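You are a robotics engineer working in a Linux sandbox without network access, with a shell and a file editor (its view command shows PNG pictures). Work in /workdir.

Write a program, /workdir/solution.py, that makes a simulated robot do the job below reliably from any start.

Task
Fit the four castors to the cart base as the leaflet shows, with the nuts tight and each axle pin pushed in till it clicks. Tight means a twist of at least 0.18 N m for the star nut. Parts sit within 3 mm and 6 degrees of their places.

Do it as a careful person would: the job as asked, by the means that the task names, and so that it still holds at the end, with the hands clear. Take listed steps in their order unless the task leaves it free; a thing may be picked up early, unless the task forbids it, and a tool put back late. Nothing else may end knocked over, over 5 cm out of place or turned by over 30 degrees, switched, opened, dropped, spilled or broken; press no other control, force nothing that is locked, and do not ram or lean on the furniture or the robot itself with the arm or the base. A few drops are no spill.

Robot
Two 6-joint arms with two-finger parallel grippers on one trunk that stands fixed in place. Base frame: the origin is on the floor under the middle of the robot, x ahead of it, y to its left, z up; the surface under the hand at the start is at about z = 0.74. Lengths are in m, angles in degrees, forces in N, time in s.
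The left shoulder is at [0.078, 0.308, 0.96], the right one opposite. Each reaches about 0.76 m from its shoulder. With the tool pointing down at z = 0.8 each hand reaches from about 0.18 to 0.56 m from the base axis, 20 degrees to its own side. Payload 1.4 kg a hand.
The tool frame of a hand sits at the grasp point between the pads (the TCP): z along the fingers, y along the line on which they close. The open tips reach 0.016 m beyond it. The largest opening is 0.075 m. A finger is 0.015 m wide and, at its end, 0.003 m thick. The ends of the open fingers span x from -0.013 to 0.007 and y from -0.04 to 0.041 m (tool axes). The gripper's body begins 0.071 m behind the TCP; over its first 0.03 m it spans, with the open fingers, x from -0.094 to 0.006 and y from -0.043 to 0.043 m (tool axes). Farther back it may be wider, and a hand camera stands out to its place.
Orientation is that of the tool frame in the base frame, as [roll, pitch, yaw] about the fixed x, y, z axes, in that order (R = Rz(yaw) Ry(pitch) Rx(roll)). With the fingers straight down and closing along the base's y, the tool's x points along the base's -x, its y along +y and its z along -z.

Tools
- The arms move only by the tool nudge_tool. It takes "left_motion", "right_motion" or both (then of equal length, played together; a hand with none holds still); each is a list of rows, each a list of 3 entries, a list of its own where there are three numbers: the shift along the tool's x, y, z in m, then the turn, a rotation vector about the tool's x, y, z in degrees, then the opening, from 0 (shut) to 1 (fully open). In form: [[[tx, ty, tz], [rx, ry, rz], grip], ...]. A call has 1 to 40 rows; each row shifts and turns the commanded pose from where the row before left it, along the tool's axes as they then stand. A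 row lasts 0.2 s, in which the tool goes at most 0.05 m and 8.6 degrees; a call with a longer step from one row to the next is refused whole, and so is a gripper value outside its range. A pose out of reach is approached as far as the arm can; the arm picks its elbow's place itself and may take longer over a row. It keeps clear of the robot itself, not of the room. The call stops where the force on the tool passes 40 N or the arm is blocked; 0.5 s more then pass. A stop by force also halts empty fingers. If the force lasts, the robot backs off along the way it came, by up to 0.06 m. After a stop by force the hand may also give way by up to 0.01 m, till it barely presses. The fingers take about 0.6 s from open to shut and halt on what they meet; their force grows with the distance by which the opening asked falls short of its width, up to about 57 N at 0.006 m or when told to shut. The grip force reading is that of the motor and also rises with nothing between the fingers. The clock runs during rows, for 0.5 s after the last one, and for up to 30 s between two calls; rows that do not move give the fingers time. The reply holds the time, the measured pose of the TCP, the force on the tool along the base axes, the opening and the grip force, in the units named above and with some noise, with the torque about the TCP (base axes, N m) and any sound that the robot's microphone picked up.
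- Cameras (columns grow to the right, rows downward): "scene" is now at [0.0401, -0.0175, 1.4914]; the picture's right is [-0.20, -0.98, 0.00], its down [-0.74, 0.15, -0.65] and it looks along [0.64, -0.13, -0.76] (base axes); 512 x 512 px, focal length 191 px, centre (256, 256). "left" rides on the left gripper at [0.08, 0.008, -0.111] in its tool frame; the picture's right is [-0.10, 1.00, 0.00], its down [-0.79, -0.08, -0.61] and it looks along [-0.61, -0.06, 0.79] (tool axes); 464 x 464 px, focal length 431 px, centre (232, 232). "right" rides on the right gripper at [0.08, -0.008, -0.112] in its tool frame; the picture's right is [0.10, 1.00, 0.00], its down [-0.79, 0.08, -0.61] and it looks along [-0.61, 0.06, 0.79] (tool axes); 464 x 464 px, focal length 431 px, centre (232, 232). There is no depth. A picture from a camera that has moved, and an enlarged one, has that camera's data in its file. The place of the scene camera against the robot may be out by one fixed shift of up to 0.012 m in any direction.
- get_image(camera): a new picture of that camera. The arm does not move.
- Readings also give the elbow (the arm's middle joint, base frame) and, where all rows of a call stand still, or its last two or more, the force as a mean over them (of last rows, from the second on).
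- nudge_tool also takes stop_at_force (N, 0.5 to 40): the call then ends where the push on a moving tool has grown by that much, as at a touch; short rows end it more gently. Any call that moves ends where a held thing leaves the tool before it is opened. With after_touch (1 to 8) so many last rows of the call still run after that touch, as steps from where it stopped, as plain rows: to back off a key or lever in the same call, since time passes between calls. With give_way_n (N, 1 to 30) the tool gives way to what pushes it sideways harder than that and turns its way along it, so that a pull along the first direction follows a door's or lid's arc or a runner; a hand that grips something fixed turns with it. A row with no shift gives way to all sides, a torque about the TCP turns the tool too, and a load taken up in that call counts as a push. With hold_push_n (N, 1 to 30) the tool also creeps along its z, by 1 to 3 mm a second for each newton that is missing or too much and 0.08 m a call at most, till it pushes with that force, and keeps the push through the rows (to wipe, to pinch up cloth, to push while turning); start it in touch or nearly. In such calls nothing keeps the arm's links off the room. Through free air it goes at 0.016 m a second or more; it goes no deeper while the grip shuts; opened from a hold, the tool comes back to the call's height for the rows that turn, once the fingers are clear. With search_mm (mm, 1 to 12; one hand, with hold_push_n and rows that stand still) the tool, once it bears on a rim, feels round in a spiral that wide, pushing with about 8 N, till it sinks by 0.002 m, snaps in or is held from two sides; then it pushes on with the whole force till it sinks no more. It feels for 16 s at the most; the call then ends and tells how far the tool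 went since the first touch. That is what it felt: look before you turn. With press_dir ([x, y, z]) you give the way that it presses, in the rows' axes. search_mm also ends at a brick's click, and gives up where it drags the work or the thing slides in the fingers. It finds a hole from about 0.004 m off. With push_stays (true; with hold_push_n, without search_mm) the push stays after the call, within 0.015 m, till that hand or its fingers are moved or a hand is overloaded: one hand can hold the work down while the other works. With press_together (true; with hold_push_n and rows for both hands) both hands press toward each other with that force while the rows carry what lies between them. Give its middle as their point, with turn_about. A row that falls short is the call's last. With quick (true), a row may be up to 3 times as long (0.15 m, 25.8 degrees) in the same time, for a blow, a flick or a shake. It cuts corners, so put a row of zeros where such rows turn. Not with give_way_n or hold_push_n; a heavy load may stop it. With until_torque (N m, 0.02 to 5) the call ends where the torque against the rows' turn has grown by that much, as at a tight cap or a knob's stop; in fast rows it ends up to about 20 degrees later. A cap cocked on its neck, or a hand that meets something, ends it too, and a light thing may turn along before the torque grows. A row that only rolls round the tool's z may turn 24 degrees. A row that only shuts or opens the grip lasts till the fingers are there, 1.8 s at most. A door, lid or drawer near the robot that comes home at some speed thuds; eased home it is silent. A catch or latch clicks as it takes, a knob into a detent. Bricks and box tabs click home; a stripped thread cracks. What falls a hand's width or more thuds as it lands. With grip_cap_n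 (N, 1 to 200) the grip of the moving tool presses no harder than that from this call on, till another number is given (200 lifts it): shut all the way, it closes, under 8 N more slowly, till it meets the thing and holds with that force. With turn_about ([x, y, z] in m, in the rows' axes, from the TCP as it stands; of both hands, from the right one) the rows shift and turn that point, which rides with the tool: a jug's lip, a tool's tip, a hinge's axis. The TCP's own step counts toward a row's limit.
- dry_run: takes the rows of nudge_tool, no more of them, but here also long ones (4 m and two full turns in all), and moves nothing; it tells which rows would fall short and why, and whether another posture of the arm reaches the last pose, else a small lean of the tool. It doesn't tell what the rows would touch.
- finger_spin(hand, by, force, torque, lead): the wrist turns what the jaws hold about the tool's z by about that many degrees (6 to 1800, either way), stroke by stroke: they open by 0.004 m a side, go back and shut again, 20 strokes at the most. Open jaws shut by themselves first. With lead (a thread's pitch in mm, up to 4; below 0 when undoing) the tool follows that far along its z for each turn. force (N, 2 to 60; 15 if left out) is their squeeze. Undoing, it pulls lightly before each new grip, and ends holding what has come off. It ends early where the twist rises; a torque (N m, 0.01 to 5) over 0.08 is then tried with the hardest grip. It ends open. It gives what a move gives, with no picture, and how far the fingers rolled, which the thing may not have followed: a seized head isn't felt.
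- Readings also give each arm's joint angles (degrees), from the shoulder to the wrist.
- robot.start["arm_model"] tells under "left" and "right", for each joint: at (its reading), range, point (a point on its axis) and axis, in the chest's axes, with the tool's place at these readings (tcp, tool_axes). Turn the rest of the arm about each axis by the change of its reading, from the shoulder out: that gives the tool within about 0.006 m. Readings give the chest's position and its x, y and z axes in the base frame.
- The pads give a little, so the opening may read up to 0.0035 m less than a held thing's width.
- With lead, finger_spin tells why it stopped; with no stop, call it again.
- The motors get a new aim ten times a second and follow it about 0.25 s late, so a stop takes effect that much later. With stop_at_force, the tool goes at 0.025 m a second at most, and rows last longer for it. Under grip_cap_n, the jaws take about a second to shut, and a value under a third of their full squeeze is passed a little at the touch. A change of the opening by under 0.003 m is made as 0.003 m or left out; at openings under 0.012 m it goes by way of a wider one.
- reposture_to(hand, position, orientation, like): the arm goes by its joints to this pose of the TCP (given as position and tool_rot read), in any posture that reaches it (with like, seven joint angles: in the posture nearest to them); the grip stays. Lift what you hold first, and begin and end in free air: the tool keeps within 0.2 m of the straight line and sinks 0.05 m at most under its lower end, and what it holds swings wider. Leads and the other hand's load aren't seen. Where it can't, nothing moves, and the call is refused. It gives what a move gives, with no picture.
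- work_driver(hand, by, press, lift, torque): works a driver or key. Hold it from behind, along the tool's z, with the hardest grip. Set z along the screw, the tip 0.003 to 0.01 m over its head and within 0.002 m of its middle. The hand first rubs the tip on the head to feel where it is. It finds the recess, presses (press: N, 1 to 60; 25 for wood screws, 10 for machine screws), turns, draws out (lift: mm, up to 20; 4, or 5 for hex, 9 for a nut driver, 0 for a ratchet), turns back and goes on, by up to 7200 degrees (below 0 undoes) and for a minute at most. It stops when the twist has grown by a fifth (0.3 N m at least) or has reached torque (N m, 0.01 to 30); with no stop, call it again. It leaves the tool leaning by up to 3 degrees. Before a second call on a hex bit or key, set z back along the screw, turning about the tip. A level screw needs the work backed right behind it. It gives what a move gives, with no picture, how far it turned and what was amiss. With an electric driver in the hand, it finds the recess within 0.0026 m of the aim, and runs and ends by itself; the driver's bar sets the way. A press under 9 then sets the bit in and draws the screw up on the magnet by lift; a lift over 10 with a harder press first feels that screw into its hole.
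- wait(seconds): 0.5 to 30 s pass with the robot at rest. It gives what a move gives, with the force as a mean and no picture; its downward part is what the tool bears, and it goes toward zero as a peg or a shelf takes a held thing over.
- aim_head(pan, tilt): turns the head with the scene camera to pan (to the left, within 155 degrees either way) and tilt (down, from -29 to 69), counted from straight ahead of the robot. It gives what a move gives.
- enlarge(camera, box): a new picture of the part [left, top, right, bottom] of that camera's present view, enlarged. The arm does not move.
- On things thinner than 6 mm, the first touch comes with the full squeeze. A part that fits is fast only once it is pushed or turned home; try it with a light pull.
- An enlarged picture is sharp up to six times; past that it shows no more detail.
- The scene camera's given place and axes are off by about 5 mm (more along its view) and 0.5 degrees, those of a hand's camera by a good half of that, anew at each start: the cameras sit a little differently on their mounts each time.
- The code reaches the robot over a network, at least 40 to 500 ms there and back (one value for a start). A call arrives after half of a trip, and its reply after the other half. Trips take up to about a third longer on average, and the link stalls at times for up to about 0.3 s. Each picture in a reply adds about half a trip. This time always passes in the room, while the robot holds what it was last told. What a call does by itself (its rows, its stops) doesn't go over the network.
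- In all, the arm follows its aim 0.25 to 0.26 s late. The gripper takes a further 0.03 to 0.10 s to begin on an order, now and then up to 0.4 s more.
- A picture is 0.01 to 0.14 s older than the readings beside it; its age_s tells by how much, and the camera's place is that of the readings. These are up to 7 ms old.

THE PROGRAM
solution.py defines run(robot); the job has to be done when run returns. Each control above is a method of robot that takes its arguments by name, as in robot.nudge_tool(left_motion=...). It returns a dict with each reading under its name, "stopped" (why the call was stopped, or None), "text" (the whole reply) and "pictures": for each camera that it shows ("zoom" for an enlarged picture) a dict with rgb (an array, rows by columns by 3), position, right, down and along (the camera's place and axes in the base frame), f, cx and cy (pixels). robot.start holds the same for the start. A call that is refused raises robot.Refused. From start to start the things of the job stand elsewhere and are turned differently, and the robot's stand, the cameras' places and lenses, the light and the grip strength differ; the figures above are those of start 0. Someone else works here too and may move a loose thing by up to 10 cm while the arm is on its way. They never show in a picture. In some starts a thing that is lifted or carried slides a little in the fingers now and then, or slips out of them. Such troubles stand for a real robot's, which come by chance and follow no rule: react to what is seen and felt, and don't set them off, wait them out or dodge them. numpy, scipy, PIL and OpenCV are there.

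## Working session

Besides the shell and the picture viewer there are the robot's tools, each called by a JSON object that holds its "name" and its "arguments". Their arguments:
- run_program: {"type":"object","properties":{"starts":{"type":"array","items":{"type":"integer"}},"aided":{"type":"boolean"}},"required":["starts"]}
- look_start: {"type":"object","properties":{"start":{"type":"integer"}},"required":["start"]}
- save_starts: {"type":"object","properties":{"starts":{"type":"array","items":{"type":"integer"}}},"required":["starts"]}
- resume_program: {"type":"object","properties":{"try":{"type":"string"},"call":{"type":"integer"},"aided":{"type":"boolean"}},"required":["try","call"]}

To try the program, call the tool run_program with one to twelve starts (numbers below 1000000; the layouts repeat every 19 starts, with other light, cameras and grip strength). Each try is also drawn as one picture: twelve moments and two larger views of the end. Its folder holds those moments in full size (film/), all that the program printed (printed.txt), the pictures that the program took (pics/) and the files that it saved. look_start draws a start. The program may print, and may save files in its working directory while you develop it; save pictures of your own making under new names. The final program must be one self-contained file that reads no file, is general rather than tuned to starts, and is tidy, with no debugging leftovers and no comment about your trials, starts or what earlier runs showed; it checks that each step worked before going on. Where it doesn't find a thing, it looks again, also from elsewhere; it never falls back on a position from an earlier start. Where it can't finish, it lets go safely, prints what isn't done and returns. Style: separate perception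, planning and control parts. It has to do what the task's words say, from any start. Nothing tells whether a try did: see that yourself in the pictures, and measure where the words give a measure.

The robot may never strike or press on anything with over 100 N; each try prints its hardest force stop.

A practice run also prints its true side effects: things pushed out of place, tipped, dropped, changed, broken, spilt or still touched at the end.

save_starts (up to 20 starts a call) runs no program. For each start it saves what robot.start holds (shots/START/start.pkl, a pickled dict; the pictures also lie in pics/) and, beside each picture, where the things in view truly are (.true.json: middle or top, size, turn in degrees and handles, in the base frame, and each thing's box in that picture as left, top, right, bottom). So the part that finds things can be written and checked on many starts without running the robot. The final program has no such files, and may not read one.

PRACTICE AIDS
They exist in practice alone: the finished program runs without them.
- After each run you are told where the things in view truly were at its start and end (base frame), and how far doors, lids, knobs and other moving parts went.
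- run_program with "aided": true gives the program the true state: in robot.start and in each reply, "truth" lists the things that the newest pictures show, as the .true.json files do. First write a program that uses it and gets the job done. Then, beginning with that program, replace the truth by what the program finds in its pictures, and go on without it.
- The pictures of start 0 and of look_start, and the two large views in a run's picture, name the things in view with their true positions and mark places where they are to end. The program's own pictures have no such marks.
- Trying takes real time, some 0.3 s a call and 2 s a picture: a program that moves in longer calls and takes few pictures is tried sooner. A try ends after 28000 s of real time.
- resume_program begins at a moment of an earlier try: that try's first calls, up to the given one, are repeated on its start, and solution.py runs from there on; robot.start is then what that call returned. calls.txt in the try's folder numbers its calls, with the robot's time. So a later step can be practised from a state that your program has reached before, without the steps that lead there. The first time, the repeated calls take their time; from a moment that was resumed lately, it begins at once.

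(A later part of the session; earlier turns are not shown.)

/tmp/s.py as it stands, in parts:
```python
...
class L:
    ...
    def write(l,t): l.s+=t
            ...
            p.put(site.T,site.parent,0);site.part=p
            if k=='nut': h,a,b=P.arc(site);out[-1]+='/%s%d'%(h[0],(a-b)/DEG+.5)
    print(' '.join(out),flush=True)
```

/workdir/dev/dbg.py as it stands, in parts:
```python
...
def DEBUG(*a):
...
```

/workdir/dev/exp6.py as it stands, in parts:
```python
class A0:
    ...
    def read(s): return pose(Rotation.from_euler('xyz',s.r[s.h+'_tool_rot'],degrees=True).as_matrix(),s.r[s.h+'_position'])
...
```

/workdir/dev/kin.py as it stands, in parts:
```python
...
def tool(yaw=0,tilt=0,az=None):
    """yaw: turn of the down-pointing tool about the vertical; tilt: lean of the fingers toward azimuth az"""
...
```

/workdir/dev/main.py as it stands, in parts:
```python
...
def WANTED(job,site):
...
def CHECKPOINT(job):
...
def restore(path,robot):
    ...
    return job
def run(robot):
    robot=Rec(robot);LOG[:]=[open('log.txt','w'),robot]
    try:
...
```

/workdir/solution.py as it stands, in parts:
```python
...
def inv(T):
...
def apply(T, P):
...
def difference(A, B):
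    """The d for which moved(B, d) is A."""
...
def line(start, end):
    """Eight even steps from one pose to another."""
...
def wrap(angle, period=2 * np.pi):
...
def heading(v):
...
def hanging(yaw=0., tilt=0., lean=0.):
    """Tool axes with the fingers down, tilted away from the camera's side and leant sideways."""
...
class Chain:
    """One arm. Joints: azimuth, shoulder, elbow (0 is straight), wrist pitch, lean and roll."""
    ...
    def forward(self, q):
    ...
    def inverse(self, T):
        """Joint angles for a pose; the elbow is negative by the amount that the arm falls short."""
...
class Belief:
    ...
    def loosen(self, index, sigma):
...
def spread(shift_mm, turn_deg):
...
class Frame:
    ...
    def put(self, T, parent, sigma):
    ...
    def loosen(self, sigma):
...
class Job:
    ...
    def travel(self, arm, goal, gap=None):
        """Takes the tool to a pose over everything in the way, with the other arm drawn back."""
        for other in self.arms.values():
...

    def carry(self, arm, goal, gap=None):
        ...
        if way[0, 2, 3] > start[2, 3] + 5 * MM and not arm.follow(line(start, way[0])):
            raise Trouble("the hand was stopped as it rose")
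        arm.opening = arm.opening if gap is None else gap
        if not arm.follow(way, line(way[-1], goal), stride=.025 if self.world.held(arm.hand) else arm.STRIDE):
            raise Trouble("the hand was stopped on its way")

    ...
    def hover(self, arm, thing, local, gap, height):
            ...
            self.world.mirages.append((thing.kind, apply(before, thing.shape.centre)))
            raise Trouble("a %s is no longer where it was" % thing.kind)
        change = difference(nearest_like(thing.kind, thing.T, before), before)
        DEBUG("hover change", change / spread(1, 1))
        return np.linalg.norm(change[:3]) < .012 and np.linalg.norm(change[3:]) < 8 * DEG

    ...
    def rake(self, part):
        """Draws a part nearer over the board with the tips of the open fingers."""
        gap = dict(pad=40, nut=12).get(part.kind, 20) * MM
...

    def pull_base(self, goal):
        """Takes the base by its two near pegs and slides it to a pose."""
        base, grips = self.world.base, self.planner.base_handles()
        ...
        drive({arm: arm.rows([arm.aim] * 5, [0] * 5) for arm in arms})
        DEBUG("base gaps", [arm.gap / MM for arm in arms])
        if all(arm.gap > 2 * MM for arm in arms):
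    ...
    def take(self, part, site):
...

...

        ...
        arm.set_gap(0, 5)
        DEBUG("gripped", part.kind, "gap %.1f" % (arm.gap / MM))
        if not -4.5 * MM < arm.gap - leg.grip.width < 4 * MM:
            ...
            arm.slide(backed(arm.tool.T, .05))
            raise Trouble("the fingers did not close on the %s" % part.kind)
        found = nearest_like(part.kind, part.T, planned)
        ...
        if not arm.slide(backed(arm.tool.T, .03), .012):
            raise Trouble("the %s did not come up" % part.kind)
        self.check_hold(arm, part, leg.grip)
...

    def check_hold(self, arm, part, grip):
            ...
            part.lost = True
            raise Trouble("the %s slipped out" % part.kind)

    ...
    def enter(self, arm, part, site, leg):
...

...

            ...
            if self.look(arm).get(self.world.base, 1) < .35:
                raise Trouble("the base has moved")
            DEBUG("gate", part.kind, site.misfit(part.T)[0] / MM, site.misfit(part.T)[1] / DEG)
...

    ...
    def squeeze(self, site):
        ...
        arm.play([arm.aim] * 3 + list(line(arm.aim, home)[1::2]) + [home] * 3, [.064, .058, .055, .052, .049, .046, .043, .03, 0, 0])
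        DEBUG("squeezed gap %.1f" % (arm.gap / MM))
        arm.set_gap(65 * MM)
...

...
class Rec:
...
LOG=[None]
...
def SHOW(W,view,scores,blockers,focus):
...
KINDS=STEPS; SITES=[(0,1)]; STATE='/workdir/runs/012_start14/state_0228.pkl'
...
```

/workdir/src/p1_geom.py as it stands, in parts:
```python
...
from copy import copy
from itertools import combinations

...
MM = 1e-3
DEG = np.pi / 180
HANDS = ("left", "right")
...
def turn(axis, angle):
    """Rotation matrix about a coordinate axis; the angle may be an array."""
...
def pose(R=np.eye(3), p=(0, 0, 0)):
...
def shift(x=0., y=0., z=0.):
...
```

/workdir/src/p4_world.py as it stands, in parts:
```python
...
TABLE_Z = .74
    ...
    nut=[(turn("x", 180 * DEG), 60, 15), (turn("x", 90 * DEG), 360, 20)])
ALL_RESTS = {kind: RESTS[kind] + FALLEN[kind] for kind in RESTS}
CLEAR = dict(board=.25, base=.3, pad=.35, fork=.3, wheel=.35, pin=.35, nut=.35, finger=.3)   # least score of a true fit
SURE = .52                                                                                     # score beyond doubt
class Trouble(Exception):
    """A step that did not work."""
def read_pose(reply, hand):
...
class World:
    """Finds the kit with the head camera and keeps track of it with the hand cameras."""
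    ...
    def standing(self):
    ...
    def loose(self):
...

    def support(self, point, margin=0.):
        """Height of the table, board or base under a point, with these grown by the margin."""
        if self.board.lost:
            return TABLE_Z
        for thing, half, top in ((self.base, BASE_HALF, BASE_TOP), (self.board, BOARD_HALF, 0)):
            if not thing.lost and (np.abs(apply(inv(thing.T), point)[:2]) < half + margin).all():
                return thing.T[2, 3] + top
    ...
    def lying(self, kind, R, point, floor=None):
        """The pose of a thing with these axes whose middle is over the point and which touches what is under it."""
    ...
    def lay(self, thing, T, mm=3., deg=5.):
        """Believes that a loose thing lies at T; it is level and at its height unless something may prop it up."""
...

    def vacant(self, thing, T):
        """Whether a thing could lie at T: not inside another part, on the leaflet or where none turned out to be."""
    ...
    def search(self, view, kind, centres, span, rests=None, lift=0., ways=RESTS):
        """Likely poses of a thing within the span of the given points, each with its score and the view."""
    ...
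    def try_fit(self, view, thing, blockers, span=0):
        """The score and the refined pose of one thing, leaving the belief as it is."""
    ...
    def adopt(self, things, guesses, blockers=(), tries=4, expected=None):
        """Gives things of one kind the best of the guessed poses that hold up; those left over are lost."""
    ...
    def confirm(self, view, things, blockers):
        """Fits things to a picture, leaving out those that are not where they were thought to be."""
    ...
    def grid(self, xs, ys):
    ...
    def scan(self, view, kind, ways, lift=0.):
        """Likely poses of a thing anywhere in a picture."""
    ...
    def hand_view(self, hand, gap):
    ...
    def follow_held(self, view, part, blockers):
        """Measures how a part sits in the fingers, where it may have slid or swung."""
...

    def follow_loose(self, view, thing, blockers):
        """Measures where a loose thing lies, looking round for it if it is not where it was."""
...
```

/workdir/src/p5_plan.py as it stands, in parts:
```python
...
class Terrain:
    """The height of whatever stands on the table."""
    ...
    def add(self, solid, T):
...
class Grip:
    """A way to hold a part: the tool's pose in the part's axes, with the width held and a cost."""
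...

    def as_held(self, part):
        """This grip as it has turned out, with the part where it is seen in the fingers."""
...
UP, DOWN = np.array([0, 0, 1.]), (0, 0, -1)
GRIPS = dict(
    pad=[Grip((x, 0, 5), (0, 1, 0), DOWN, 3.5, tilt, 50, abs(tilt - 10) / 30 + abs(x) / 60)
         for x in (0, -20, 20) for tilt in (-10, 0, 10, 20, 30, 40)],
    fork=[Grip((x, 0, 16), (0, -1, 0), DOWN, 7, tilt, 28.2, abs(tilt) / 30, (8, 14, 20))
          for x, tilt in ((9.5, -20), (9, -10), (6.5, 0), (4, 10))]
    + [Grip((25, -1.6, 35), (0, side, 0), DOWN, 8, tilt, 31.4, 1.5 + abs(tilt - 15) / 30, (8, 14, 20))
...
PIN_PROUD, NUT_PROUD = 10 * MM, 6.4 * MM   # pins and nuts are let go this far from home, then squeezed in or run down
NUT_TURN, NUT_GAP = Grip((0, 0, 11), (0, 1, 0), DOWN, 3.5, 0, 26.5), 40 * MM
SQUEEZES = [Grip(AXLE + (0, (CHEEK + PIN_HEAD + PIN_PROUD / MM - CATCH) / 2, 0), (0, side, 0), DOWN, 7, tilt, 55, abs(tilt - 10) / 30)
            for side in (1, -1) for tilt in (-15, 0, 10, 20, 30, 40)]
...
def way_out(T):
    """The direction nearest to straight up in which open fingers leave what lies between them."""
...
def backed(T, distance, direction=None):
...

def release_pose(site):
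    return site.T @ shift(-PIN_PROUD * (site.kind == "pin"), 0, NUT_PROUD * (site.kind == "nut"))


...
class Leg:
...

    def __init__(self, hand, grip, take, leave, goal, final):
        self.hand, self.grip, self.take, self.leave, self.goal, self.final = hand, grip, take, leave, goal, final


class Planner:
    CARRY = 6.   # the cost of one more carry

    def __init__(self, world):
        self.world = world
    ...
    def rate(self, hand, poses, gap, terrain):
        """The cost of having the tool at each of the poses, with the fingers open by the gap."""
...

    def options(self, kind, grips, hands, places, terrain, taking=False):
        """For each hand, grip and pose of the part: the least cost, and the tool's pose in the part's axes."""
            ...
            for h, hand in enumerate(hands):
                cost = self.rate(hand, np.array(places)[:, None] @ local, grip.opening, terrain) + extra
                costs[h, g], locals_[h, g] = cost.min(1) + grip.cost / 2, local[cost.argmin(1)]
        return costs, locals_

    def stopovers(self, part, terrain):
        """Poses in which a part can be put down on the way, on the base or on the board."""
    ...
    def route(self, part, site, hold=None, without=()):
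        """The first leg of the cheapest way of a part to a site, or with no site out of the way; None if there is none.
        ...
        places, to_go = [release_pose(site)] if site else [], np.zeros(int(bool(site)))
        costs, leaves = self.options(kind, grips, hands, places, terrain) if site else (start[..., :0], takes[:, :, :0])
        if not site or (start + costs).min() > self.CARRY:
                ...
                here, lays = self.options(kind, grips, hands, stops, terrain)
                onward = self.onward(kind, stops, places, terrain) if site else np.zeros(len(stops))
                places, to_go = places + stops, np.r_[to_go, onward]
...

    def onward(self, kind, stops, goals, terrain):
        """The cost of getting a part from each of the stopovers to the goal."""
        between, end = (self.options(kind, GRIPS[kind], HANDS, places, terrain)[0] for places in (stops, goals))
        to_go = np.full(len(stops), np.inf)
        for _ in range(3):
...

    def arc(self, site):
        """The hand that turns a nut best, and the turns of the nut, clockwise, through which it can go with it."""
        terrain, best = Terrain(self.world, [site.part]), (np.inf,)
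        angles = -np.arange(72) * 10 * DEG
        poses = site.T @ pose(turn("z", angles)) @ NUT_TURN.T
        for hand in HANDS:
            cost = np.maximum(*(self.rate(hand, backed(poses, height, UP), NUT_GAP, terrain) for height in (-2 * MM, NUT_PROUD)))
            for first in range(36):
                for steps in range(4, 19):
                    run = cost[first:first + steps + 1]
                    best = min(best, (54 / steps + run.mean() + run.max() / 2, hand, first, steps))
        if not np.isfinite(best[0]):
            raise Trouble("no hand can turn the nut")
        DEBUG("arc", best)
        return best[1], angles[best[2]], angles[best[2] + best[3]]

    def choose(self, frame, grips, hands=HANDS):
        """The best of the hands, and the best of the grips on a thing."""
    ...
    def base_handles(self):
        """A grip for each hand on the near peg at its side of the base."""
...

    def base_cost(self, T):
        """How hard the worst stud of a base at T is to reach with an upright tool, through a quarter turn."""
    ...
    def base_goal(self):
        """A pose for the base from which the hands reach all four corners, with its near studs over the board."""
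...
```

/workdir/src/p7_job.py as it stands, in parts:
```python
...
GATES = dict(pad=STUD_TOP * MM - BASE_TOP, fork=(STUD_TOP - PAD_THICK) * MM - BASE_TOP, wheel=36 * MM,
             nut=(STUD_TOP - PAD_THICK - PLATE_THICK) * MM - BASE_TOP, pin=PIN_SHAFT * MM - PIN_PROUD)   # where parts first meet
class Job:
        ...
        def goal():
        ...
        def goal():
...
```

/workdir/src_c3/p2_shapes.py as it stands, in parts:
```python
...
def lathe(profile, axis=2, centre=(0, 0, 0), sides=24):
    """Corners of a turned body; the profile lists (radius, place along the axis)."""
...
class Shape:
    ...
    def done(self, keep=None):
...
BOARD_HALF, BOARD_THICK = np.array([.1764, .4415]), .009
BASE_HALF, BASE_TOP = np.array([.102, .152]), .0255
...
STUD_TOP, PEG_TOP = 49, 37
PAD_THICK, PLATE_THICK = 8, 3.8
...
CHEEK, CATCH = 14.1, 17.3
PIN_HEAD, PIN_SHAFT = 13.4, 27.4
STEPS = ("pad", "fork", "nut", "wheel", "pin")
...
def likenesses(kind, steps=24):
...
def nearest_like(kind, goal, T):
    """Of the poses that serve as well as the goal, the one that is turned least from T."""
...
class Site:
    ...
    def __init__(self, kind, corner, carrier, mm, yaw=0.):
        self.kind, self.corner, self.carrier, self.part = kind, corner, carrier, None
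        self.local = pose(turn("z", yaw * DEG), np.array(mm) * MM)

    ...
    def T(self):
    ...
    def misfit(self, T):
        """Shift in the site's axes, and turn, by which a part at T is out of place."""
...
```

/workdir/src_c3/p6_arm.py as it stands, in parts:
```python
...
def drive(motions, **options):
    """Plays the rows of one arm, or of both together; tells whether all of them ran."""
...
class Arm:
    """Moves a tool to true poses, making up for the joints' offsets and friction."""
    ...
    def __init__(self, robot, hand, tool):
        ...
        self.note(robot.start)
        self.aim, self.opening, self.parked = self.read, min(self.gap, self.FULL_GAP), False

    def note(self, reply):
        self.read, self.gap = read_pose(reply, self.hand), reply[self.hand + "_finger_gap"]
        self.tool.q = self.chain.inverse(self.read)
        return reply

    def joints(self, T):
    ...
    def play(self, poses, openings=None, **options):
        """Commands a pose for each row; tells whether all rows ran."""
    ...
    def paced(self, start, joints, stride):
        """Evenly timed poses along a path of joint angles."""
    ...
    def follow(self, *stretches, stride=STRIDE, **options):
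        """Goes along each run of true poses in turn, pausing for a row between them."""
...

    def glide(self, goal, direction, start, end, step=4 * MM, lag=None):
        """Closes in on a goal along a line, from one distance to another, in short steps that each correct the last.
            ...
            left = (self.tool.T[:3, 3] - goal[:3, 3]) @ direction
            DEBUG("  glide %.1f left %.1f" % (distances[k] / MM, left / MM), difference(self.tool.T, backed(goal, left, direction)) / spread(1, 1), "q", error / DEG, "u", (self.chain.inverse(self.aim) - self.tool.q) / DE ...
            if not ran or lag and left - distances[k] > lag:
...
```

```bash
cd /workdir && python3 - <<'E'
import re
p='src/p5_plan.py';s=open(p).read()
s=s.replace('''NUT_TURN, NUT_GAP = Grip((0, 0, 11), (0, 1, 0), DOWN, 3.5, 0, 26.5), 40 * MM
''','''GATES = dict(   # how far from where it is let go a part first meets what it goes onto
    pad=STUD_TOP * MM - BASE_TOP, fork=(STUD_TOP - PAD_THICK) * MM - BASE_TOP, wheel=36 * MM,
    nut=(STUD_TOP - PAD_THICK - PLATE_THICK) * MM - BASE_TOP - NUT_PROUD, pin=PIN_SHAFT * MM - PIN_PROUD)
RUN_UP = 26 * MM                           # the joints' friction settles over this much of a straight approach
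NUT_TURNS = [Grip((0, 0, 11), (0, 1, 0), DOWN, 3.5, tilt, 26.5, abs(tilt - 15) / 15) for tilt in (0, 8, 15, 22, 30)]
''')
s=s.replace('''def release_pose(site):
    return site.T @ shift(-PIN_PROUD * (site.kind == "pin"), 0, NUT_PROUD * (site.kind == "nut"))
''','''def way_in(site):
    """The direction from which a part comes to its site."""
    return -site.T[:3, 0] if site.kind == "pin" else UP


def release_pose(site):
    return backed(site.T, dict(pin=PIN_PROUD, nut=NUT_PROUD).get(site.kind, 0), way_in(site))
''')
s=s.replace('''    def options(self, kind, grips, hands, places, terrain, taking=False):''','''    def options(self, kind, grips, hands, places, terrain, taking=False, run_up=None):''')
s=s.replace('''                cost = self.rate(hand, np.array(places)[:, None] @ local, grip.opening, terrain) + extra
''','''                poses = np.array(places)[:, None] @ local
                cost = self.rate(hand, poses, grip.opening, terrain) + extra
                if run_up is not None:
                    cost = np.maximum(cost, self.rate(hand, backed(poses, 1, run_up), grip.width, terrain) / 2)
''')
s=s.replace('''    def stopovers(self, part, terrain):''','''    def arrivals(self, site, grips, hands, terrain):
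        run_up = way_in(site) * (GATES["pin"] + RUN_UP) if site.kind == "pin" else None
        return self.options(site.kind, grips, hands, [release_pose(site)], terrain, run_up=run_up)

    def stopovers(self, part, terrain):''')
s=s.replace("costs, leaves = self.options(kind, grips, hands, places, terrain) if site else","costs, leaves = self.arrivals(site, grips, hands, terrain) if site else")
s=s.replace("onward = self.onward(kind, stops, places, terrain) if site","onward = self.onward(stops, site, terrain) if site")
s=s.replace('''    def onward(self, kind, stops, goals, terrain):
        """The cost of getting a part from each of the stopovers to the goal."""
        between, end = (self.options(kind, GRIPS[kind], HANDS, places, terrain)[0] for places in (stops, goals))
''','''    def onward(self, stops, site, terrain):
        """The cost of getting a part from each of the stopovers to a site."""
        between = self.options(site.kind, GRIPS[site.kind], HANDS, stops, terrain)[0]
        end = self.arrivals(site, GRIPS[site.kind], HANDS, terrain)[0]
''')
a=s.index('    def arc(self, site):');b=s.index('    def choose(')
s=s[:a]+'''    def arc(self, site):
        """The hand and grip that turn a nut best, and the nut's first and last heading in a clockwise stroke."""
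        terrain, best = Terrain(self.world, [site.part]), (np.inf,)
        angles = -np.arange(72) * 10 * DEG
        for hand, grip in product(HANDS, NUT_TURNS):
            poses = site.T @ pose(turn("z", angles)) @ grip.T
            cost = np.maximum(*(self.rate(hand, backed(poses, up, UP), grip.opening, terrain) for up in (-2 * MM, NUT_PROUD)))
            for first, steps in product(range(36), range(4, 19)):
                run = cost[first:first + steps + 3]
                total = 54 / steps + run.mean() + run.max() / 2 + grip.cost
                best = (total, hand, grip, angles[first], angles[first + steps]) if total < best[0] else best
        if not np.isfinite(best[0]):
            raise Trouble("no hand can turn the nut")
        DEBUG("arc %.1f" % best[0], best[1], best[2].tilt, np.array(best[3:]) / DEG)
        return best[1:]

'''+s[b:]
open(p,'w').write(s)
p='src/p1_geom.py';s=open(p).read();s=s.replace('import combinations','import combinations, product');open(p,'w').write(s)
E
sed -i "s/if k=='nut': h,a,b=P.arc(site);out\[-1\]+='\/%s%d'%(h\[0\],(a-b)\/DEG+.5)/if k=='nut': h,g,a,b=P.arc(site);out[-1]+='\/%s%d,%d'%(h[0],g.tilt,(a-b)\/DEG+.5)/" /tmp/s.py; cp /tmp/s.py dev/plantest.py
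sed -i '/^GATES = dict(pad=STUD/,+1d' src/p7_job.py
(timeout 550 python3 /tmp/s.py 0 1 2 7 > /tmp/a.txt 2>&1 & timeout 550 python3 /tmp/s.py 14 16 18 29 > /tmp/b.txt 2>&1; wait; cat /tmp/a.txt /tmp/b.txt)
```

```text
0: 27s lost 0 |pad l10+:6.1 l20:1.4 l10:0.4 [0.65 0.30 sweep 40 blocker None] |fork r30:4.7 l30:2.9 l0:1.8 l10+:11.1 |nut r0:0.0/r15,180 r0:0.8/r22,120 r25:1.3/r15,180 [0.71 -0.33 sweep None blocker None]/r15,180 |wheel r15:0.0 r15:1.0 r15:0.0 r35:0.8 |pin r10+:6.6 r30:0.6 r20+:6.6 r30:0.9
1: 22s lost 0 |pad r40:3.3 l20:1.5 l30:2.0 [0.65 0.29 sweep 40 blocker None] |fork r30:4.2 l30:2.9 l0+:8.2 l10:4.4 |nut r0:0.0/r15,180 r0:0.4/r15,140 r0:0.0/r15,180 r35:1.9/r15,180 |wheel r15:0.3 r25:2.5 r15:0.0 r35:1.0 |pin r10+:6.6 r30:0.6 r20+:6.6 r30:0.8
2: 24s lost 0 |pad l20:1.1 l10:0.1 l0:0.6 l30:1.8 |fork l30:3.1 l0:0.0 l15:1.9 l0:3.3 |nut r-30:2.6/l22,130 r42:2.0/l15,180 r0:0.0/r15,180 r48:11.3/l15,180 |wheel r15:0.1 l35:1.0 r15:0.1 r35:1.2 |pin r10+:7.3 r30:1.8 r20+:6.4 r30:1.0
7: 21s lost 0 |pad l30:2.1 l10:0.1 l10:0.3 [0.64 0.40 sweep 40 blocker None] |fork l0+:6.4 l0:0.0 l15:1.8 l0:3.3 |nut r0:0.2/r15,160 r35:1.4/l15,180 r0:0.0/r15,180 r35:1.4/l15,180 |wheel r15:0.0 r35:1.1 r15:0.0 r35:1.1 |pin r10+:7.1 r30:0.8 r10+:6.5 r30:0.8
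14: 31s lost 0 |pad l40:3.0 l10:0.2 l10:0.6 l40:1.7 |fork l0+:6.2 l10:0.5 l15:3.8 l0:3.8 |nut r0:0.0/r15,180 r25:1.3/l15,160 r35:2.0/r15,180 r35:1.7/r15,180 |wheel r15:0.0 r25:0.7 r15:0.0 r35:1.0 |pin r10+:6.7 r30:0.7 r30+:9.1 r30:1.0
16: 24s lost 0 |pad l40:2.6 l10:0.1 l10:0.6 [0.67 0.40 sweep 52 blocker None] |fork l0+:6.5 l0:0.2 l15:2.2 l0:3.5 |nut r0:0.2/r15,160 r35:1.7/l15,170 r35:1.6/l15,180 r35:1.4/l15,180 |wheel r15:0.0 r35:1.1 r15:0.0 r35:1.1 |pin r10+:6.7 r30:0.8 r10+:6.5 r30:0.9
18: 25s lost 0 |pad l40:2.2 l10:0.1 l10:0.5 l40:4.7 |fork l0+:6.5 l0:0.2 l15:2.2 l0:3.4 |nut [0.34 -0.32 sweep 10 blocker None]/r15,160 r35:1.4/l15,170 r0:0.0/l15,180 r48:9.9/l15,180 |wheel r15:0.0 r25:1.0 r15:0.1 r35:1.1 |pin r10+:6.7 r30:0.8 r10+:6.5 r30:0.8
29: 21s lost 0 |pad l20:0.9 l10:0.1 l0:0.5 l40:2.5 |fork l30:2.9 l0:0.0 l15:1.8 l0:2.8 |nut r25:1.0/l15,150 r42:2.8/l15,180 r0:0.0/r15,180 r50:2.2/l15,180 |wheel r15:0.0 l35:1.0 r15:0.1 r35:1.2 |pin r10+:7.2 r30:1.3 r20+:6.4 r30:0.9
```

```bash
cd /workdir && python3 - <<'E'
p='src/p6_arm.py';s=open(p).read()
s=s.replace('''        self.aim, self.opening, self.parked = self.read, min(self.gap, self.FULL_GAP), False

    def note(self, reply):
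        self.read, self.gap = read_pose(reply, self.hand), reply[self.hand + "_finger_gap"]
        self.tool.q = self.chain.inverse(self.read)
        return reply
''','''        self.aim, self.opening = self.read, min(self.gap, self.FULL_GAP)
        self.grip, self.parked = None, False

    def note(self, reply):
        self.read, self.gap = read_pose(reply, self.hand), reply[self.hand + "_finger_gap"]
        self.twist, self.text = reply[self.hand + "_wrist_torque"][2], reply["text"]
        self.tool.q = self.chain.inverse(self.read)
''')
a=s.index('    def glide(')
s=s[:a]+'''    def short_of(self, goal, direction):
        return (self.tool.T[:3, 3] - goal[:3, 3]) @ direction

    def home_in(self, goal, within=2 * MM):
        for _ in range(4):
            if np.linalg.norm(self.tool.T[:3, 3] - goal[:3, 3]) > within:
                self.nudge(.8 * (self.joints(goal) - self.tool.q))

    def swing(self, poses, pause=0, **options):
        """Goes along true poses, the first of which is where the tool is meant to be now, keeping the command's lead."""
        joints, aim = self.joints(poses), self.chain.inverse(self.aim)
        rows = self.paced(aim, joints[1:] + aim - joints[0], self.STRIDE)
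        return self.play(rows + rows[-1:] * pause, **options)

    def glide(self, goal, direction, start, end, step=4 * MM, lag=5 * MM):
        """Closes in on a goal along a line, from one distance to another, in short steps that each correct the last.

        Every joint keeps moving one way, so its friction stays the same. It ends early where the tool is
        held back by the lag. Gives the distance that is left."""
        distances = np.linspace(start, end, max(1, round(abs(start - end) / step)) + 1)
        wanted = self.joints(backed(goal, distances[:, None], direction))
        stuck, held_back = np.zeros(6), max(0, self.short_of(goal, direction) - start)
        for k in range(1, len(distances)):
            before = self.tool.q
            error, ahead = wanted[k - 1] - before, wanted[k] - wanted[k - 1]
            still = np.abs(ahead) < .08 * DEG
            ran = self.nudge(ahead + np.where(still, .7, max(.35, .8 / k)) * error + stuck * still * np.sign(error) * .08 * DEG)
            error = wanted[k] - self.tool.q
            stuck = (np.abs(self.tool.q - before) < .07 * DEG) & (np.abs(error) > .08 * DEG)
            left = self.short_of(goal, direction)
            DEBUG("  glide %.1f left %.1f" % (distances[k] / MM, left / MM), difference(self.tool.T, backed(goal, left, direction)) / spread(1, 1))
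            if not ran or left - distances[k] > lag + held_back:
                break
        return self.short_of(goal, direction)

    def feed(self, goal, direction, lag, enough, feel):
        """Feeds a held part on to a goal, with the command no further ahead than the lag.

        Where the part is held back it is steered to each of the sideways offsets in turn. Ends with the push taken off."""
        across = np.linalg.svd(direction[None])[2][1:]
        asked, offsets, aside = self.short_of(goal, direction), iter(feel), np.zeros(2)
        for _ in range(len(feel) + 30):
            left = self.short_of(goal, direction)
            step = np.clip(min(asked, left + 2 * MM) - (left - lag), 0, 3 * MM)
            if left < enough and (left - asked > lag / 2 or left < -2 * MM):
                break
            held_back = step < MM
            aside = next(offsets, None) if held_back else .7 * aside
            if aside is None:
                break
            level = backed(shift(*aside @ across) @ goal, left, direction)
            here, ahead = self.joints(np.array([level, backed(level, -step, direction)]))
            asked = min(asked, left + 2 * MM) - step
            if not self.nudge((.9 if held_back else .4) * (here - self.tool.q) + ahead - here):
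                return
            DEBUG("  feed %.1f left %.1f" % (asked / MM, self.short_of(goal, direction) / MM), aside / MM, difference(self.tool.T, backed(goal, self.short_of(goal, direction), direction)) / spread(1, 1))
        here, back = self.joints(np.array([self.tool.T, backed(self.tool.T, self.short_of(goal, direction) - asked, direction)]))
        self.nudge(back - here)
'''
open(p,'w').write(s)

p='src/p4_world.py';s=open(p).read()
s=s.replace('''    def support(self, point, margin=0.):
        """Height of the table, board or base under a point, with these grown by the margin."""
        if self.board.lost:
            return TABLE_Z
        for thing, half, top in ((self.base, BASE_HALF, BASE_TOP), (self.board, BOARD_HALF, 0)):
''','''    def fitted(self, *kinds):
        return [site.part for site in self.sites if site.part and site.kind in (kinds or STEPS)]

    def support(self, point, margin=0.):
        """Height of the flat top under a point, with the tops grown by the margin."""
        if self.board.lost:
            return TABLE_Z
        for thing in self.fitted("fork") + self.fitted("pad") + [self.base, self.board]:
            half, top = TOPS[thing.kind]
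''')
s=s.replace('''ALL_RESTS = {''','''TOPS = dict(board=(BOARD_HALF, 0), base=(BASE_HALF, BASE_TOP), pad=(np.array([52, 25]) * MM, PAD_THICK * MM),
            fork=(np.array([52, 18]) * MM, PLATE_THICK * MM))
ALL_RESTS = {''')
s=s.replace('''    def vacant(self, thing, T):''','''    def lose(self, part):
        """Gives a part up for lost, remembering where it was last."""
        self.lay(part, part.T).lost = True

    def vacant(self, thing, T):''')
a=s.index('    def follow_loose(');
s=s[:a]+'''    def follow_loose(self, view, part, blockers):
        """Measures where a loose part lies, looking round for it if it is not where it was."""
        before, others = part.T, [b for b in blockers if b not in self.standing() and b is not part]
        if part.lost:
            self.adopt([part], self.scan(view, part.kind, ALL_RESTS), others)
        else:
            part.loosen(spread((1.5, 1.5, .1), (0, 0, 2)))
            score, T = self.try_fit(view, part, blockers, 16)
            if score < SURE:
                centres = [part.middle + (x, y, 0) for x in (-.06, 0, .06) for y in (-.06, 0, .06)]
                guesses = [(1, view, T), (1, view, before)] + self.search(view, part.kind, centres, .04, ways=ALL_RESTS)
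                self.adopt([part], guesses, others, expected=apply(before, part.shape.centre))
        return 0 if part.lost else self.confirm(view, [part], blockers).get(part, 0)

    def follow_base(self, view, blockers):
        """Measures where the base lies with what is on it; it is lost if none of that is seen in its place."""
        self.base.loosen(spread((1.5, 1.5, .1), (0, 0, 1)))
        scores = self.confirm(view, [self.base] + self.fitted(), blockers)
        self.base.lost = max(scores.values(), default=1) < .45
        return scores

    def follow_nut(self, view, nut, blockers):
        """Measures how high a nut stands on its stud, whichever way its lobes point."""
        sigma, T = spread((.3, .3, 1.5), (.7, .7, 8)), nut.T
        tried = [self.try_fit(view, nut.put(T @ pose(turn("z", a * DEG)), self.base, sigma), blockers) for a in (0, 15, 30, 45)]
        nut.put(max(tried, key=lambda t: t[0])[1], self.base, sigma)
        return self.confirm(view, [nut], blockers).get(nut, 0)

    def look(self, hand, gap, sought=None):
        """Updates the belief from a hand-camera picture; gives the score of each thing in sight."""
        view, held, scores = self.hand_view(hand, gap), self.held(hand), {}
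        things = self.standing()
        blockers = things + self.holders + self.fingers[hand] + [held] * bool(held)
        if held:
            scores[held] = self.follow_held(view, held, blockers)
        else:
            self.confirm(view, self.fingers[hand], self.fingers[hand])
        for thing in things:
            if thing.parent is self.board:
                thing.loosen(spread((.1, .1, 0), (0, 0, .05)) * (3 if thing is self.base else 1))
        if sought is self.base:
            scores.update(self.follow_base(view, blockers))
        else:
            scores.update(self.confirm(view, [t for t in things if t is not sought], blockers))
            if sought:
                scores[sought] = (self.follow_nut if sought in self.fitted() else self.follow_loose)(view, sought, blockers)
        SHOW(self, view, scores, blockers, sought or held)
        return scores
'''
open(p,'w').write(s)

p='src/p2_shapes.py';s=open(p).read()
s=s.replace("self.kind, self.corner, self.carrier, self.part = kind, corner, carrier, None\n","self.kind, self.corner, self.carrier = kind, corner, carrier\n        self.part, self.done = None, False\n")
open(p,'w').write(s)

p='src/p5_plan.py';s=open(p).read()
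s=s.replace('''    def base_cost(self, T):''','''    def lookout(self, point):
        """A hand, and a pose for it from which its camera sees the table round a point."""
        hand = min(HANDS, key=lambda h: np.linalg.norm(point - self.world.tools[h].chain.root))
        root = self.world.tools[hand].chain.root
        azimuth, distance = heading(point - root), np.clip(np.linalg.norm((point - root)[:2]) - .08, .2, .46)
        return hand, pose(hanging(azimuth), np.r_[(root + distance * turn("z", azimuth)[:, 0])[:2], TABLE_Z + .13])

    def base_cost(self, T):''')
open(p,'w').write(s)
E
cat > src/p7_job.py <<'E'


# ---------------------------------------------------------------- control: the job

def feeling(*radii):
    """Sideways offsets with which a part that is held back feels for its place."""
    return [np.zeros(2)] * 3 + [spot[:2] * MM for radius in radii for spot in lathe([(radius, 0)], sides=6)]


FEEDS = dict(   # how far the command may run ahead, how near is in place, and the way to feel round
    pad=(4 * MM, 1.5 * MM, feeling(1.5)), fork=(4 * MM, 1.5 * MM, feeling(1.5)), nut=(4 * MM, 2 * MM, feeling(.8, 1.5)),
    wheel=(4 * MM, 1.5 * MM, feeling(1.5)), pin=(12 * MM, 3 * MM, feeling(1.5)))
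THREAD_PITCH = 1 * MM
PIN_HOME_GAP = (PIN_HEAD + CHEEK + CATCH) * MM


class Job:
    def __init__(self, robot):
        self.world = World(robot, {hand: Chain(robot.start, hand) for hand in HANDS})
        self.planner = Planner(self.world)
        self.arms = {hand: Arm(robot, hand, self.world.tools[hand]) for hand in HANDS}
        self.chosen = None

    # -- getting about

    def look(self, arm, sought=None):
        return self.world.look(arm.hand, arm.gap, sought)

    def travel(self, arm, goal, gap=None):
        """Takes the tool to a pose over everything in the way, with the other arm drawn back."""
        for other in self.arms.values():
            if other is not arm:
                self.park(other)
        self.carry(arm, goal, gap)

    def carry(self, arm, goal, gap=None):
        start = arm.tool.T
        way = self.planner.way(arm.hand, goal, max(arm.gap, gap or 0))
        if way[0, 2, 3] > start[2, 3] + 5 * MM and not arm.follow(line(start, way[0])):
            raise Trouble("the hand was stopped as it rose")
        arm.opening = arm.opening if gap is None else gap
        if not arm.follow(way, line(way[-1], goal), stride=.025 if self.world.held(arm.hand) else arm.STRIDE):
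            raise Trouble("the hand was stopped on its way")

    def park(self, arm):
        if arm.parked:
            return
        azimuth = (40 if arm.hand == "left" else -35) * DEG
        goal = pose(hanging(azimuth), np.r_[arm.chain.root[:2] + .14 * np.array([np.cos(azimuth), np.sin(azimuth)]), .94])
        if self.world.board.lost:
            arm.follow(arm.chain.between(arm.tool.T, goal, np.linspace(0, 1, 21)))
        else:
            self.carry(arm, goal)
        arm.parked = True

    def survey(self):
        for arm in self.arms.values():
            self.park(arm)
        scores = self.world.survey()
        DEBUG("survey", " ".join("%s:%.2f" % (t.kind, s) for t, s in scores.items()), "lost", [p.kind for p in self.world.parts if p.lost])
        return scores

    def hunt(self, part):
        """Looks for a lost part with the hand cameras, beginning where it was last."""
        last = part.middle
        places = sorted(self.world.grid((-.12, .1), np.arange(-.5, .51, .2)), key=lambda p: np.linalg.norm(p - last))
        for point in [last] + places:
            hand, goal = self.planner.lookout(point)
            self.travel(self.arms[hand], goal, .07)
            if self.look(self.arms[hand], part)[part]:
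                return
        raise Trouble("a %s is nowhere to be seen" % part.kind)

    def close_in(self, arm, goal, direction, end=0., sought=None):
        """Runs up along a line to a distance from a goal, which is measured anew on the way."""
        if not arm.slide(backed(goal(), end + RUN_UP, direction), .015):
            raise Trouble("the hand was stopped as it came near")
        arm.glide(goal(), direction, end + RUN_UP, end + RUN_UP / 2)
        self.look(arm, sought)
        if sought and sought.lost:
            raise Trouble("a %s is no longer in sight" % sought.kind)
        return arm.glide(goal(), direction, end + RUN_UP / 2, end)

    def hover(self, arm, part, local, gap, height):
        """Brings open fingers over a place on a loose part; tells whether the part is still where it was."""
        before = part.T
        self.travel(arm, backed(before @ local, height), gap)
        self.look(arm, part)
        if part.lost:
            self.world.lose(self.world.lay(part, before))
            self.world.mirages.append((part.kind, part.middle))
            raise Trouble("a %s is no longer where it was" % part.kind)
        change = difference(nearest_like(part.kind, part.T, before), before)
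        DEBUG("hover change", change / spread(1, 1))
        return np.linalg.norm(change[:3]) < .01 and np.linalg.norm(change[3:]) < 8 * DEG

    def check_base(self, arm):
        self.look(arm, self.world.base)
        if self.world.base.lost:
            raise Trouble("the base has moved")

    def withdraw(self, arm, gap):
        arm.set_gap(gap)
        arm.slide(backed(arm.tool.T, .045))

    # -- bringing things within reach

    def rake(self, part, gap, hand, behind, way):
        """Draws a part nearer over the board with the tips of the open fingers."""
        arm, local, planned = self.arms[hand], inv(part.T) @ behind, part.T
        if not self.hover(arm, part, local, gap, .05):
            return

        def goal():
            return shift(*part.T[:3, 3] - planned[:3, 3]) @ behind

        self.close_in(arm, goal, UP, sought=part)
        length, outward = min(np.linalg.norm(way), .11), -way / np.linalg.norm(way)
        short = arm.glide(backed(goal(), -length, outward), outward, length, 0, .01, .015)
        self.world.lay(part, backed(part.T, min(0, short + 6 * MM - length), outward), 8, 10)
        clear = backed(arm.tool.T, 6 * MM, outward)
        arm.follow(line(arm.tool.T, clear), line(clear, backed(clear, .06, UP)))
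        self.look(arm, part)

    def pull_base(self, goal):
        """Takes the base by its two near pegs and slides it to a pose."""
        base, grips = self.world.base, self.planner.base_handles()
        arms = {self.arms[hand]: grip for hand, grip in grips.items()}
        for arm, grip in arms.items():
            self.carry(arm, backed(base.T @ grip.T, .07), .035)
            self.check_base(arm)
        for arm, grip in arms.items():
            self.close_in(arm, lambda: base.T @ grip.T, UP, sought=base)
        drive({arm: arm.rows([arm.aim] * 5, [0] * 5) for arm in arms})
        DEBUG("base gaps", [arm.gap / MM for arm in arms])
        if all(arm.gap > 2 * MM for arm in arms):
            held = {arm: inv(base.T) @ arm.tool.T for arm in arms}
            for T in list(line(base.T, goal)) + [goal] * 2:
                aims = {arm: arm.chain.inverse(arm.aim) + .7 * (arm.joints(T @ held[arm]) - arm.tool.q) for arm in arms}
                if not drive({arm: arm.rows(line(arm.aim, arm.chain.forward(aims[arm]))[1::2]) for arm in arms}):
                    break
            drive({arm: arm.rows(line(arm.aim, arm.read)[1::2]) for arm in arms})
            seen = [arm.tool.T @ inv(held[arm]) @ grip.T for arm, grip in arms.items()]
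            was = [base.T @ grip.T for grip in arms.values()]
            R = turn("z", heading(seen[0][:3, 3] - seen[1][:3, 3]) - heading(was[0][:3, 3] - was[1][:3, 3]))
            move = (np.mean(seen, 0)[:3, 3] - R @ np.mean(was, 0)[:3, 3]) * (1, 1, 0)
            self.world.lay(base, pose(R, move) @ base.T, 4, 2)
        drive({arm: arm.rows([arm.aim] * 3, [.035] * 3) for arm in arms})
        for arm in arms:
            arm.slide(backed(arm.tool.T, .06, UP))
        for arm in arms:
            self.check_base(arm)
        DEBUG("dragged", difference(base.T, goal) / spread(1, 1))

    def bring_base(self):
        """Pulls the base to where the hands reach all of its corners; tells whether it is there already."""
        base, planner = self.world.base, self.planner
        if base.lost:
            self.survey()
        goal = planner.base_goal()
        DEBUG("base", base.T[:2, 3], planner.base_cost(base.T), "goal", goal[:2, 3], planner.base_cost(goal))
        if planner.base_cost(base.T) < planner.base_cost(goal) + 1.5:
            return True
        self.pull_base(goal)

    # -- taking and leaving parts

    def fetch(self, site):
        """Takes up a part for a site, or does something that brings one within reach."""
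        world, planner = self.world, self.planner
        lost = [p for p in world.parts if p.kind == site.kind and p.lost]
        if lost:
            self.survey()
        parts = sorted((p for p in world.loose() if p.kind == site.kind), key=lambda p: (p is not self.chosen, p.T[0, 3]))
        if self.chosen in lost and self.chosen.lost or not parts:
            self.chosen, part = None, self.chosen if self.chosen in lost else lost[0]
            return self.hunt(part)
        for part in parts:
            leg = planner.route(part, site)
            if leg:
                self.chosen = part
                return self.take(part, leg)
        for part in parts:
            gap = dict(pad=40, nut=12).get(part.kind, 20) * MM
            blocker = planner.blocker(part, site)
            leg, sweep = blocker and planner.route(blocker, None), planner.sweep(part, gap)
            if sweep:
                self.chosen = part
                return self.rake(part, gap, *sweep)
            if leg:
                return self.take(blocker, leg)
        self.survey()
        raise Trouble("no %s can be got at" % site.kind)

    def take(self, part, leg):
        arm, grip, planned = self.arms[leg.hand], leg.grip, part.T
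        if not self.hover(arm, part, leg.take, grip.opening, .06):
            return

        def goal():
            return nearest_like(part.kind, part.T, planned) @ leg.take

        self.close_in(arm, goal, way_out(goal()), sought=part)
        arm.set_gap(0, 5)
        DEBUG("gripped", part.kind, "gap %.1f" % (arm.gap / MM))
        if not grip.holds(arm.gap):
            self.withdraw(arm, grip.opening)
            part.loosen(spread((4, 4, 0), (0, 0, 8)))
            raise Trouble("the fingers did not close on the %s" % part.kind)
        found = nearest_like(part.kind, part.T, planned)
        like = min(likenesses(part.kind, 72), key=lambda L: np.abs(L @ grip.T - leg.take)[:3, :3].sum())
        slack = (inv(arm.tool.T) @ found @ leg.take)[:3, 3] * (1, 0, 1)
        part.put(arm.tool.T @ shift(*slack) @ inv(like @ grip.T) @ inv(found) @ part.T, arm.tool, spread((1.5, .4, 1.5), (2, 4, 2)))
        part.score, arm.grip = SURE, grip
        if not arm.slide(backed(arm.tool.T, .03), .012):
            raise Trouble("the %s did not come up" % part.kind)

    def check_hold(self, arm, part):
        if not arm.grip.holds(arm.gap):
            self.world.lose(part)
            arm.set_gap(arm.grip.opening)
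            raise Trouble("the %s slipped out" % part.kind)

    def deliver(self, arm, part, site):
        """Takes a held part to the site, or to a place on its way there or out of the way."""
        self.check_hold(arm, part)
        seen = self.look(arm)[part] > CLEAR[part.kind]
        DEBUG("held", part.kind, "%.2f" % part.score, "gap %.1f" % (arm.gap / MM), "vs grip", difference(nearest_like(part.kind, part.local, inv(arm.grip.T)), inv(arm.grip.T)) / spread(1, 1))
        leg = seen and part.kind == site.kind and self.planner.route(part, site, (arm.hand, arm.grip.as_held(part)))
        if leg and leg.final and self.enter(arm, part, site, leg):
            return self.release(arm, part, site)
        if not leg or leg.final:
            leg = self.planner.route(part, None, (arm.hand, arm.grip.as_held(part)))
        if not leg:
            raise Trouble("there is no place to put the %s down" % part.kind)
        self.put_down(arm, part, leg)

    def put_down(self, arm, part, leg):
        world = self.world
        place = inv(world.board.T) @ leg.goal

        def goal():
            return leg.tool_pose(part, world.board.T @ place)

        self.travel(arm, backed(goal(), RUN_UP + 5 * MM, UP))
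        self.check_hold(arm, part)
        self.look(arm)
        arm.glide(goal(), UP, RUN_UP, 2 * MM)
        arm.feed(goal(), UP, 3 * MM, .03, [])
        self.check_hold(arm, part)
        T = part.T
        arm.set_gap(arm.grip.opening)
        world.lay(part, world.lying(part.kind, nearest_like(part.kind, leg.goal, T)[:3, :3], apply(T, part.shape.centre)))
        arm.slide(backed(arm.tool.T, .045))
        self.look(arm, part)

    # -- fitting parts

    def enter(self, arm, part, site, leg):
        """Brings a held part to its site and into it; tells whether it went in."""
        gate, direction, (lag, enough, feel) = GATES[part.kind] + 2 * MM, way_in(site), FEEDS[part.kind]

        def goal():
            return leg.tool_pose(part, release_pose(site))

        self.travel(arm, backed(backed(goal(), gate + RUN_UP, direction), 15 * MM, UP))
        self.check_hold(arm, part)
        self.check_base(arm)
        for _ in range(3):
            self.close_in(arm, goal, direction, gate)
            self.check_hold(arm, part)
            self.look(arm)
            DEBUG("gate", part.kind, site.misfit(part.T)[0] / MM, "%.1f" % (site.misfit(part.T)[1] / DEG))
            for _ in range(2):
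                arm.feed(goal(), direction, lag, enough, feel)
                self.check_hold(arm, part)
                self.look(arm)
                left = (part.T[:3, 3] - release_pose(site)[:3, 3]) @ direction
                DEBUG("entered", part.kind, "left %.1f" % (left / MM), site.misfit(part.T)[0] / MM, "%.1f" % (site.misfit(part.T)[1] / DEG))
                if left < enough:
                    return True
            arm.slide(backed(goal(), gate + RUN_UP + 8 * MM, direction), .012)
            self.check_hold(arm, part)
            self.check_base(arm)
        return False

    def release(self, arm, part, site):
        """Lets go of a part that has gone in, and sees that it stays there."""
        T = part.T
        arm.set_gap(arm.grip.opening)
        site.part = part.put(T if part.kind == "pin" else nearest_like(part.kind, release_pose(site), T), site.parent, spread(1.2, 2))
        arm.slide(backed(arm.tool.T, .045))
        score, (offset, angle) = self.look(arm).get(part), site.misfit(part.T)
        DEBUG("placed", part.kind, score, offset / MM, "%.1f" % (angle / DEG))
        if part.kind in ("pad", "fork") and score is not None:
            if score < CLEAR[part.kind] or np.linalg.norm(offset) > 2.5 * MM or angle > 4 * DEG:
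                self.undo(site, score > CLEAR[part.kind])
        site.done = part.kind in ("pad", "fork", "wheel")

    def undo(self, site, seen):
        """Takes note that a part is not in its place after all."""
        self.chosen, site.part, site.done = site.part, None, False
        self.world.lay(self.chosen, self.chosen.T).loosen(spread(1, 2))
        self.chosen.lost = not seen
        raise Trouble("the %s does not sit in its place" % site.kind)

    def tighten(self, site):
        """Runs a nut down its stud, stroke by stroke, and tightens it."""
        nut, (hand, grip, first, last) = site.part, self.planner.arc(site)
        arm, height = self.arms[hand], site.misfit(nut.T)[0][2]

        def at(angle, drop=0.):
            return backed(site.T @ pose(turn("z", angle)) @ grip.T, height - np.asarray(drop)[..., None], UP)

        def measure():
            nut.put(backed(nearest_like("nut", site.T, nut.T), height, UP), self.world.base, 0)
            if self.look(arm, nut)[nut] < CLEAR["nut"]:
                self.withdraw(arm, grip.opening)
                if self.look(arm, nut)[nut] < CLEAR["nut"]:
                    self.undo(site, False)
                raise Trouble("the nut was not in sight")
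            DEBUG("nut height %.1f seen" % (height / MM), site.misfit(nut.T)[0] / MM)
            return np.clip(site.misfit(nut.T)[0][2], 0, NUT_PROUD)

        self.travel(arm, backed(at(first), .045), grip.opening)
        self.check_base(arm)
        height = measure()
        self.close_in(arm, lambda: at(first), way_out(at(first)))
        angles, lead = np.linspace(first, last, 13), (first - last) / (2 * np.pi) * THREAD_PITCH
        for stroke in range(int(2 * NUT_PROUD / lead)):
            if stroke % 3 == 2:
                height = (height + measure()) / 2
            arm.home_in(at(first))
            arm.set_gap(0, 3)
            press = 4 * MM * (height > NUT_PROUD - MM)
            DEBUG("stroke", stroke, "gap %.1f" % (arm.gap / MM), difference(arm.tool.T, at(first)) / spread(1, 1))
            drops = np.minimum(np.linspace(0, 4, 13), 1) * press + np.linspace(0, lead, 13)
            free = arm.swing(at(angles, drops), until_torque=.3)
            reached = first + wrap(heading((inv(at(first) @ inv(grip.T)) @ arm.tool.T @ inv(grip.T))[:3, 0]) + np.pi / 2) - np.pi / 2
            DEBUG("  end", free, "reached %.0f" % ((first - reached) / DEG), "twist", arm.twist, "u6 %.2f" % ((arm.chain.inverse(arm.aim) - arm.tool.q)[5] / DEG), difference(arm.tool.T, at(reached)) / spread(1, 1))
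            height = max(0, height - (first - reached) / (2 * np.pi) * THREAD_PITCH)
            if not free and self.wrench(arm, at, reached):
                self.withdraw(arm, grip.opening)
                site.done = measure() < 1.5 * MM
                return
            arm.set_gap(grip.opening, 3)
            arm.swing(at(np.linspace(last if free else reached, first, 13), np.linspace(press * free, 0, 13)))
        self.withdraw(arm, grip.opening)
        raise Trouble("the nut does not get tight")

    @staticmethod
    def wrench(arm, at, angle):
        """Turns a nut that has come to its seat a little further; tells whether it then takes enough twist."""
        twists, step = [], 3 * DEG
        for k in range(7):
            arm.swing(at(angle - step * np.array([k, k + 1])), pause=2)
            twists.append(arm.twist)
            DEBUG("  wrench", arm.twist, "u", (arm.chain.inverse(arm.aim) - arm.tool.q) / DEG)
            if k > 2 and np.mean(twists[-2:]) > .42:
                break
        arm.play([arm.read] * 2)
        return np.mean(twists[-2:]) > .3

    def squeeze(self, site):
        """Presses a pin home between the fingers, against the catch on the far cheek."""
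        fork, pin = site.parent, site.part
        hand, grip = self.planner.choose(fork, SQUEEZES)
        arm = self.arms[hand]

        def goal():
            return fork.T @ grip.T

        self.travel(arm, backed(goal(), .045), grip.opening)
        self.check_base(arm)
        self.close_in(arm, goal, way_out(goal()))
        home = arm.chain.forward(arm.chain.inverse(arm.aim) + arm.joints(fork.T @ shift(y=-PIN_PROUD / 2) @ grip.T) - arm.tool.q)
        arm.play([arm.aim] * 3 + list(line(arm.aim, home)[1::2]) + [home] * 4, np.array([64, 58, 55, 52, 49, 46, 43, 30, 0, 0, 0]) * MM)
        gap, clicked = arm.gap, "snap" in arm.text
        DEBUG("squeezed gap %.1f" % (gap / MM), clicked)
        self.withdraw(arm, 66 * MM)
        if gap < PIN_HOME_GAP - 6 * MM and not clicked:
            if self.look(arm).get(pin, 0) < CLEAR["pin"]:
                self.undo(site, False)
            raise Trouble("the fingers missed the pin")
        pin.put(backed(nearest_like("pin", site.T, pin.T), max(0, gap - PIN_HOME_GAP), way_in(site)), fork, spread(.5, 1))
        site.done = clicked or gap < PIN_HOME_GAP + .5 * MM

    # -- the whole

    def advance(self, site):
        """Does the next thing that a site needs; tells whether it is done."""
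        world = self.world
        holding = [(arm, world.held(hand)) for hand, arm in self.arms.items() if world.held(hand)]
        if world.base.lost:
            self.survey()
        elif holding:
            self.deliver(*holding[0], site)
        elif site.part is None:
            self.fetch(site)
        else:
            (self.tighten if site.kind == "nut" else self.squeeze)(site)
        return site.done

    @staticmethod
    def persist(step, *args, tries=24, troubles=7):
        """Repeats a step until it tells that it is done."""
        reason = "it took too many goes"
        for _ in range(tries):
            try:
                if step(*args):
                    return
            except Trouble as trouble:
                DEBUG("TROUBLE", trouble)
                reason, troubles = trouble, troubles - 1
                if not troubles:
                    break
        raise Trouble(reason)

    def order(self, kind):
        """The sites of one step, the far ones first."""
        middle = self.world.base.T[0, 3]
        return sorted((s for s in self.world.sites if s.kind == kind), key=lambda s: (s.T[0, 3] < middle, s.T[1, 3]))

    def assemble(self):
        self.persist(self.bring_base, tries=6)
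        for kind in STEPS:
            for site in self.order(kind):
                self.persist(self.advance, site)
            self.survey()
E
python3 - <<'E'
p='/workdir/src/p5_plan.py';s=open(p).read()
s=s.replace('''    def as_held(self, part):''','''    def holds(self, gap):
        return -4.5 * MM < gap - self.width < 4 * MM

    def as_held(self, part):''')
s=s.replace('''hand, grip, take, leave, goal, final


class Planner''','''hand, grip, take, leave, goal, final

    def tool_pose(self, part, place):
        """The tool's pose at which the held part is at a place, as near to the planned pose as may be."""
        return nearest_like(part.kind, place, place @ self.leave @ part.local) @ inv(part.local)


class Planner''')
open(p,'w').write(s)
p='/workdir/dev/main.py';s=open(p).read()
a=s.index('def run(robot)')
s=s[:a]+'''def SUMMARY(job):
    return ' '.join(k+':'+''.join('+' if s.done else '-' for s in job.order(k)) for k in STEPS)
def run(robot):
    robot=Rec(robot);LOG[:]=[open('log.txt','w'),robot];fails=[]
    try:
        if STATE:
            robot.n=int(STATE[-8:-4]);job=restore(STATE,robot)
        else:
            job=Job(robot);job.persist(job.bring_base,tries=6)
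        dead=set()
        for kind in STEPS:
            todo=[s for s in job.order(kind) if not s.done and s.corner not in dead]
            for site in todo:
                if not WANTED(job,site): continue
                try: job.persist(job.advance,site)
                except Trouble as t:
                    DEBUG('FAILED',t);fails.append('%s@%d %s'%(kind,robot.n,t))
                    if kind in('pad','fork','wheel'): dead.add(site.corner)
                    if any(job.world.held(h) for h in HANDS) or len(fails)>3: raise
            if todo and kind in KINDS: job.survey()
        CHECKPOINT(job)
        for a in job.arms.values(): job.park(a)
    except Exception:
        DEBUG(traceback.format_exc());print(traceback.format_exc()[-200:])
    print(SUMMARY(job),fails,robot.n,'calls %.0f s'%(time.time()-robot.t0))
'''
open(p,'w').write(s)
E
cd /workdir && ./build.sh && grep -n "heard" -r runs/017_start14/log.txt | head -3 | cut -c1-300; python3 -m pyflakes solution.py 2>/dev/null | head
```

```text
50:[282] HEARD None ['heard: snap']
```

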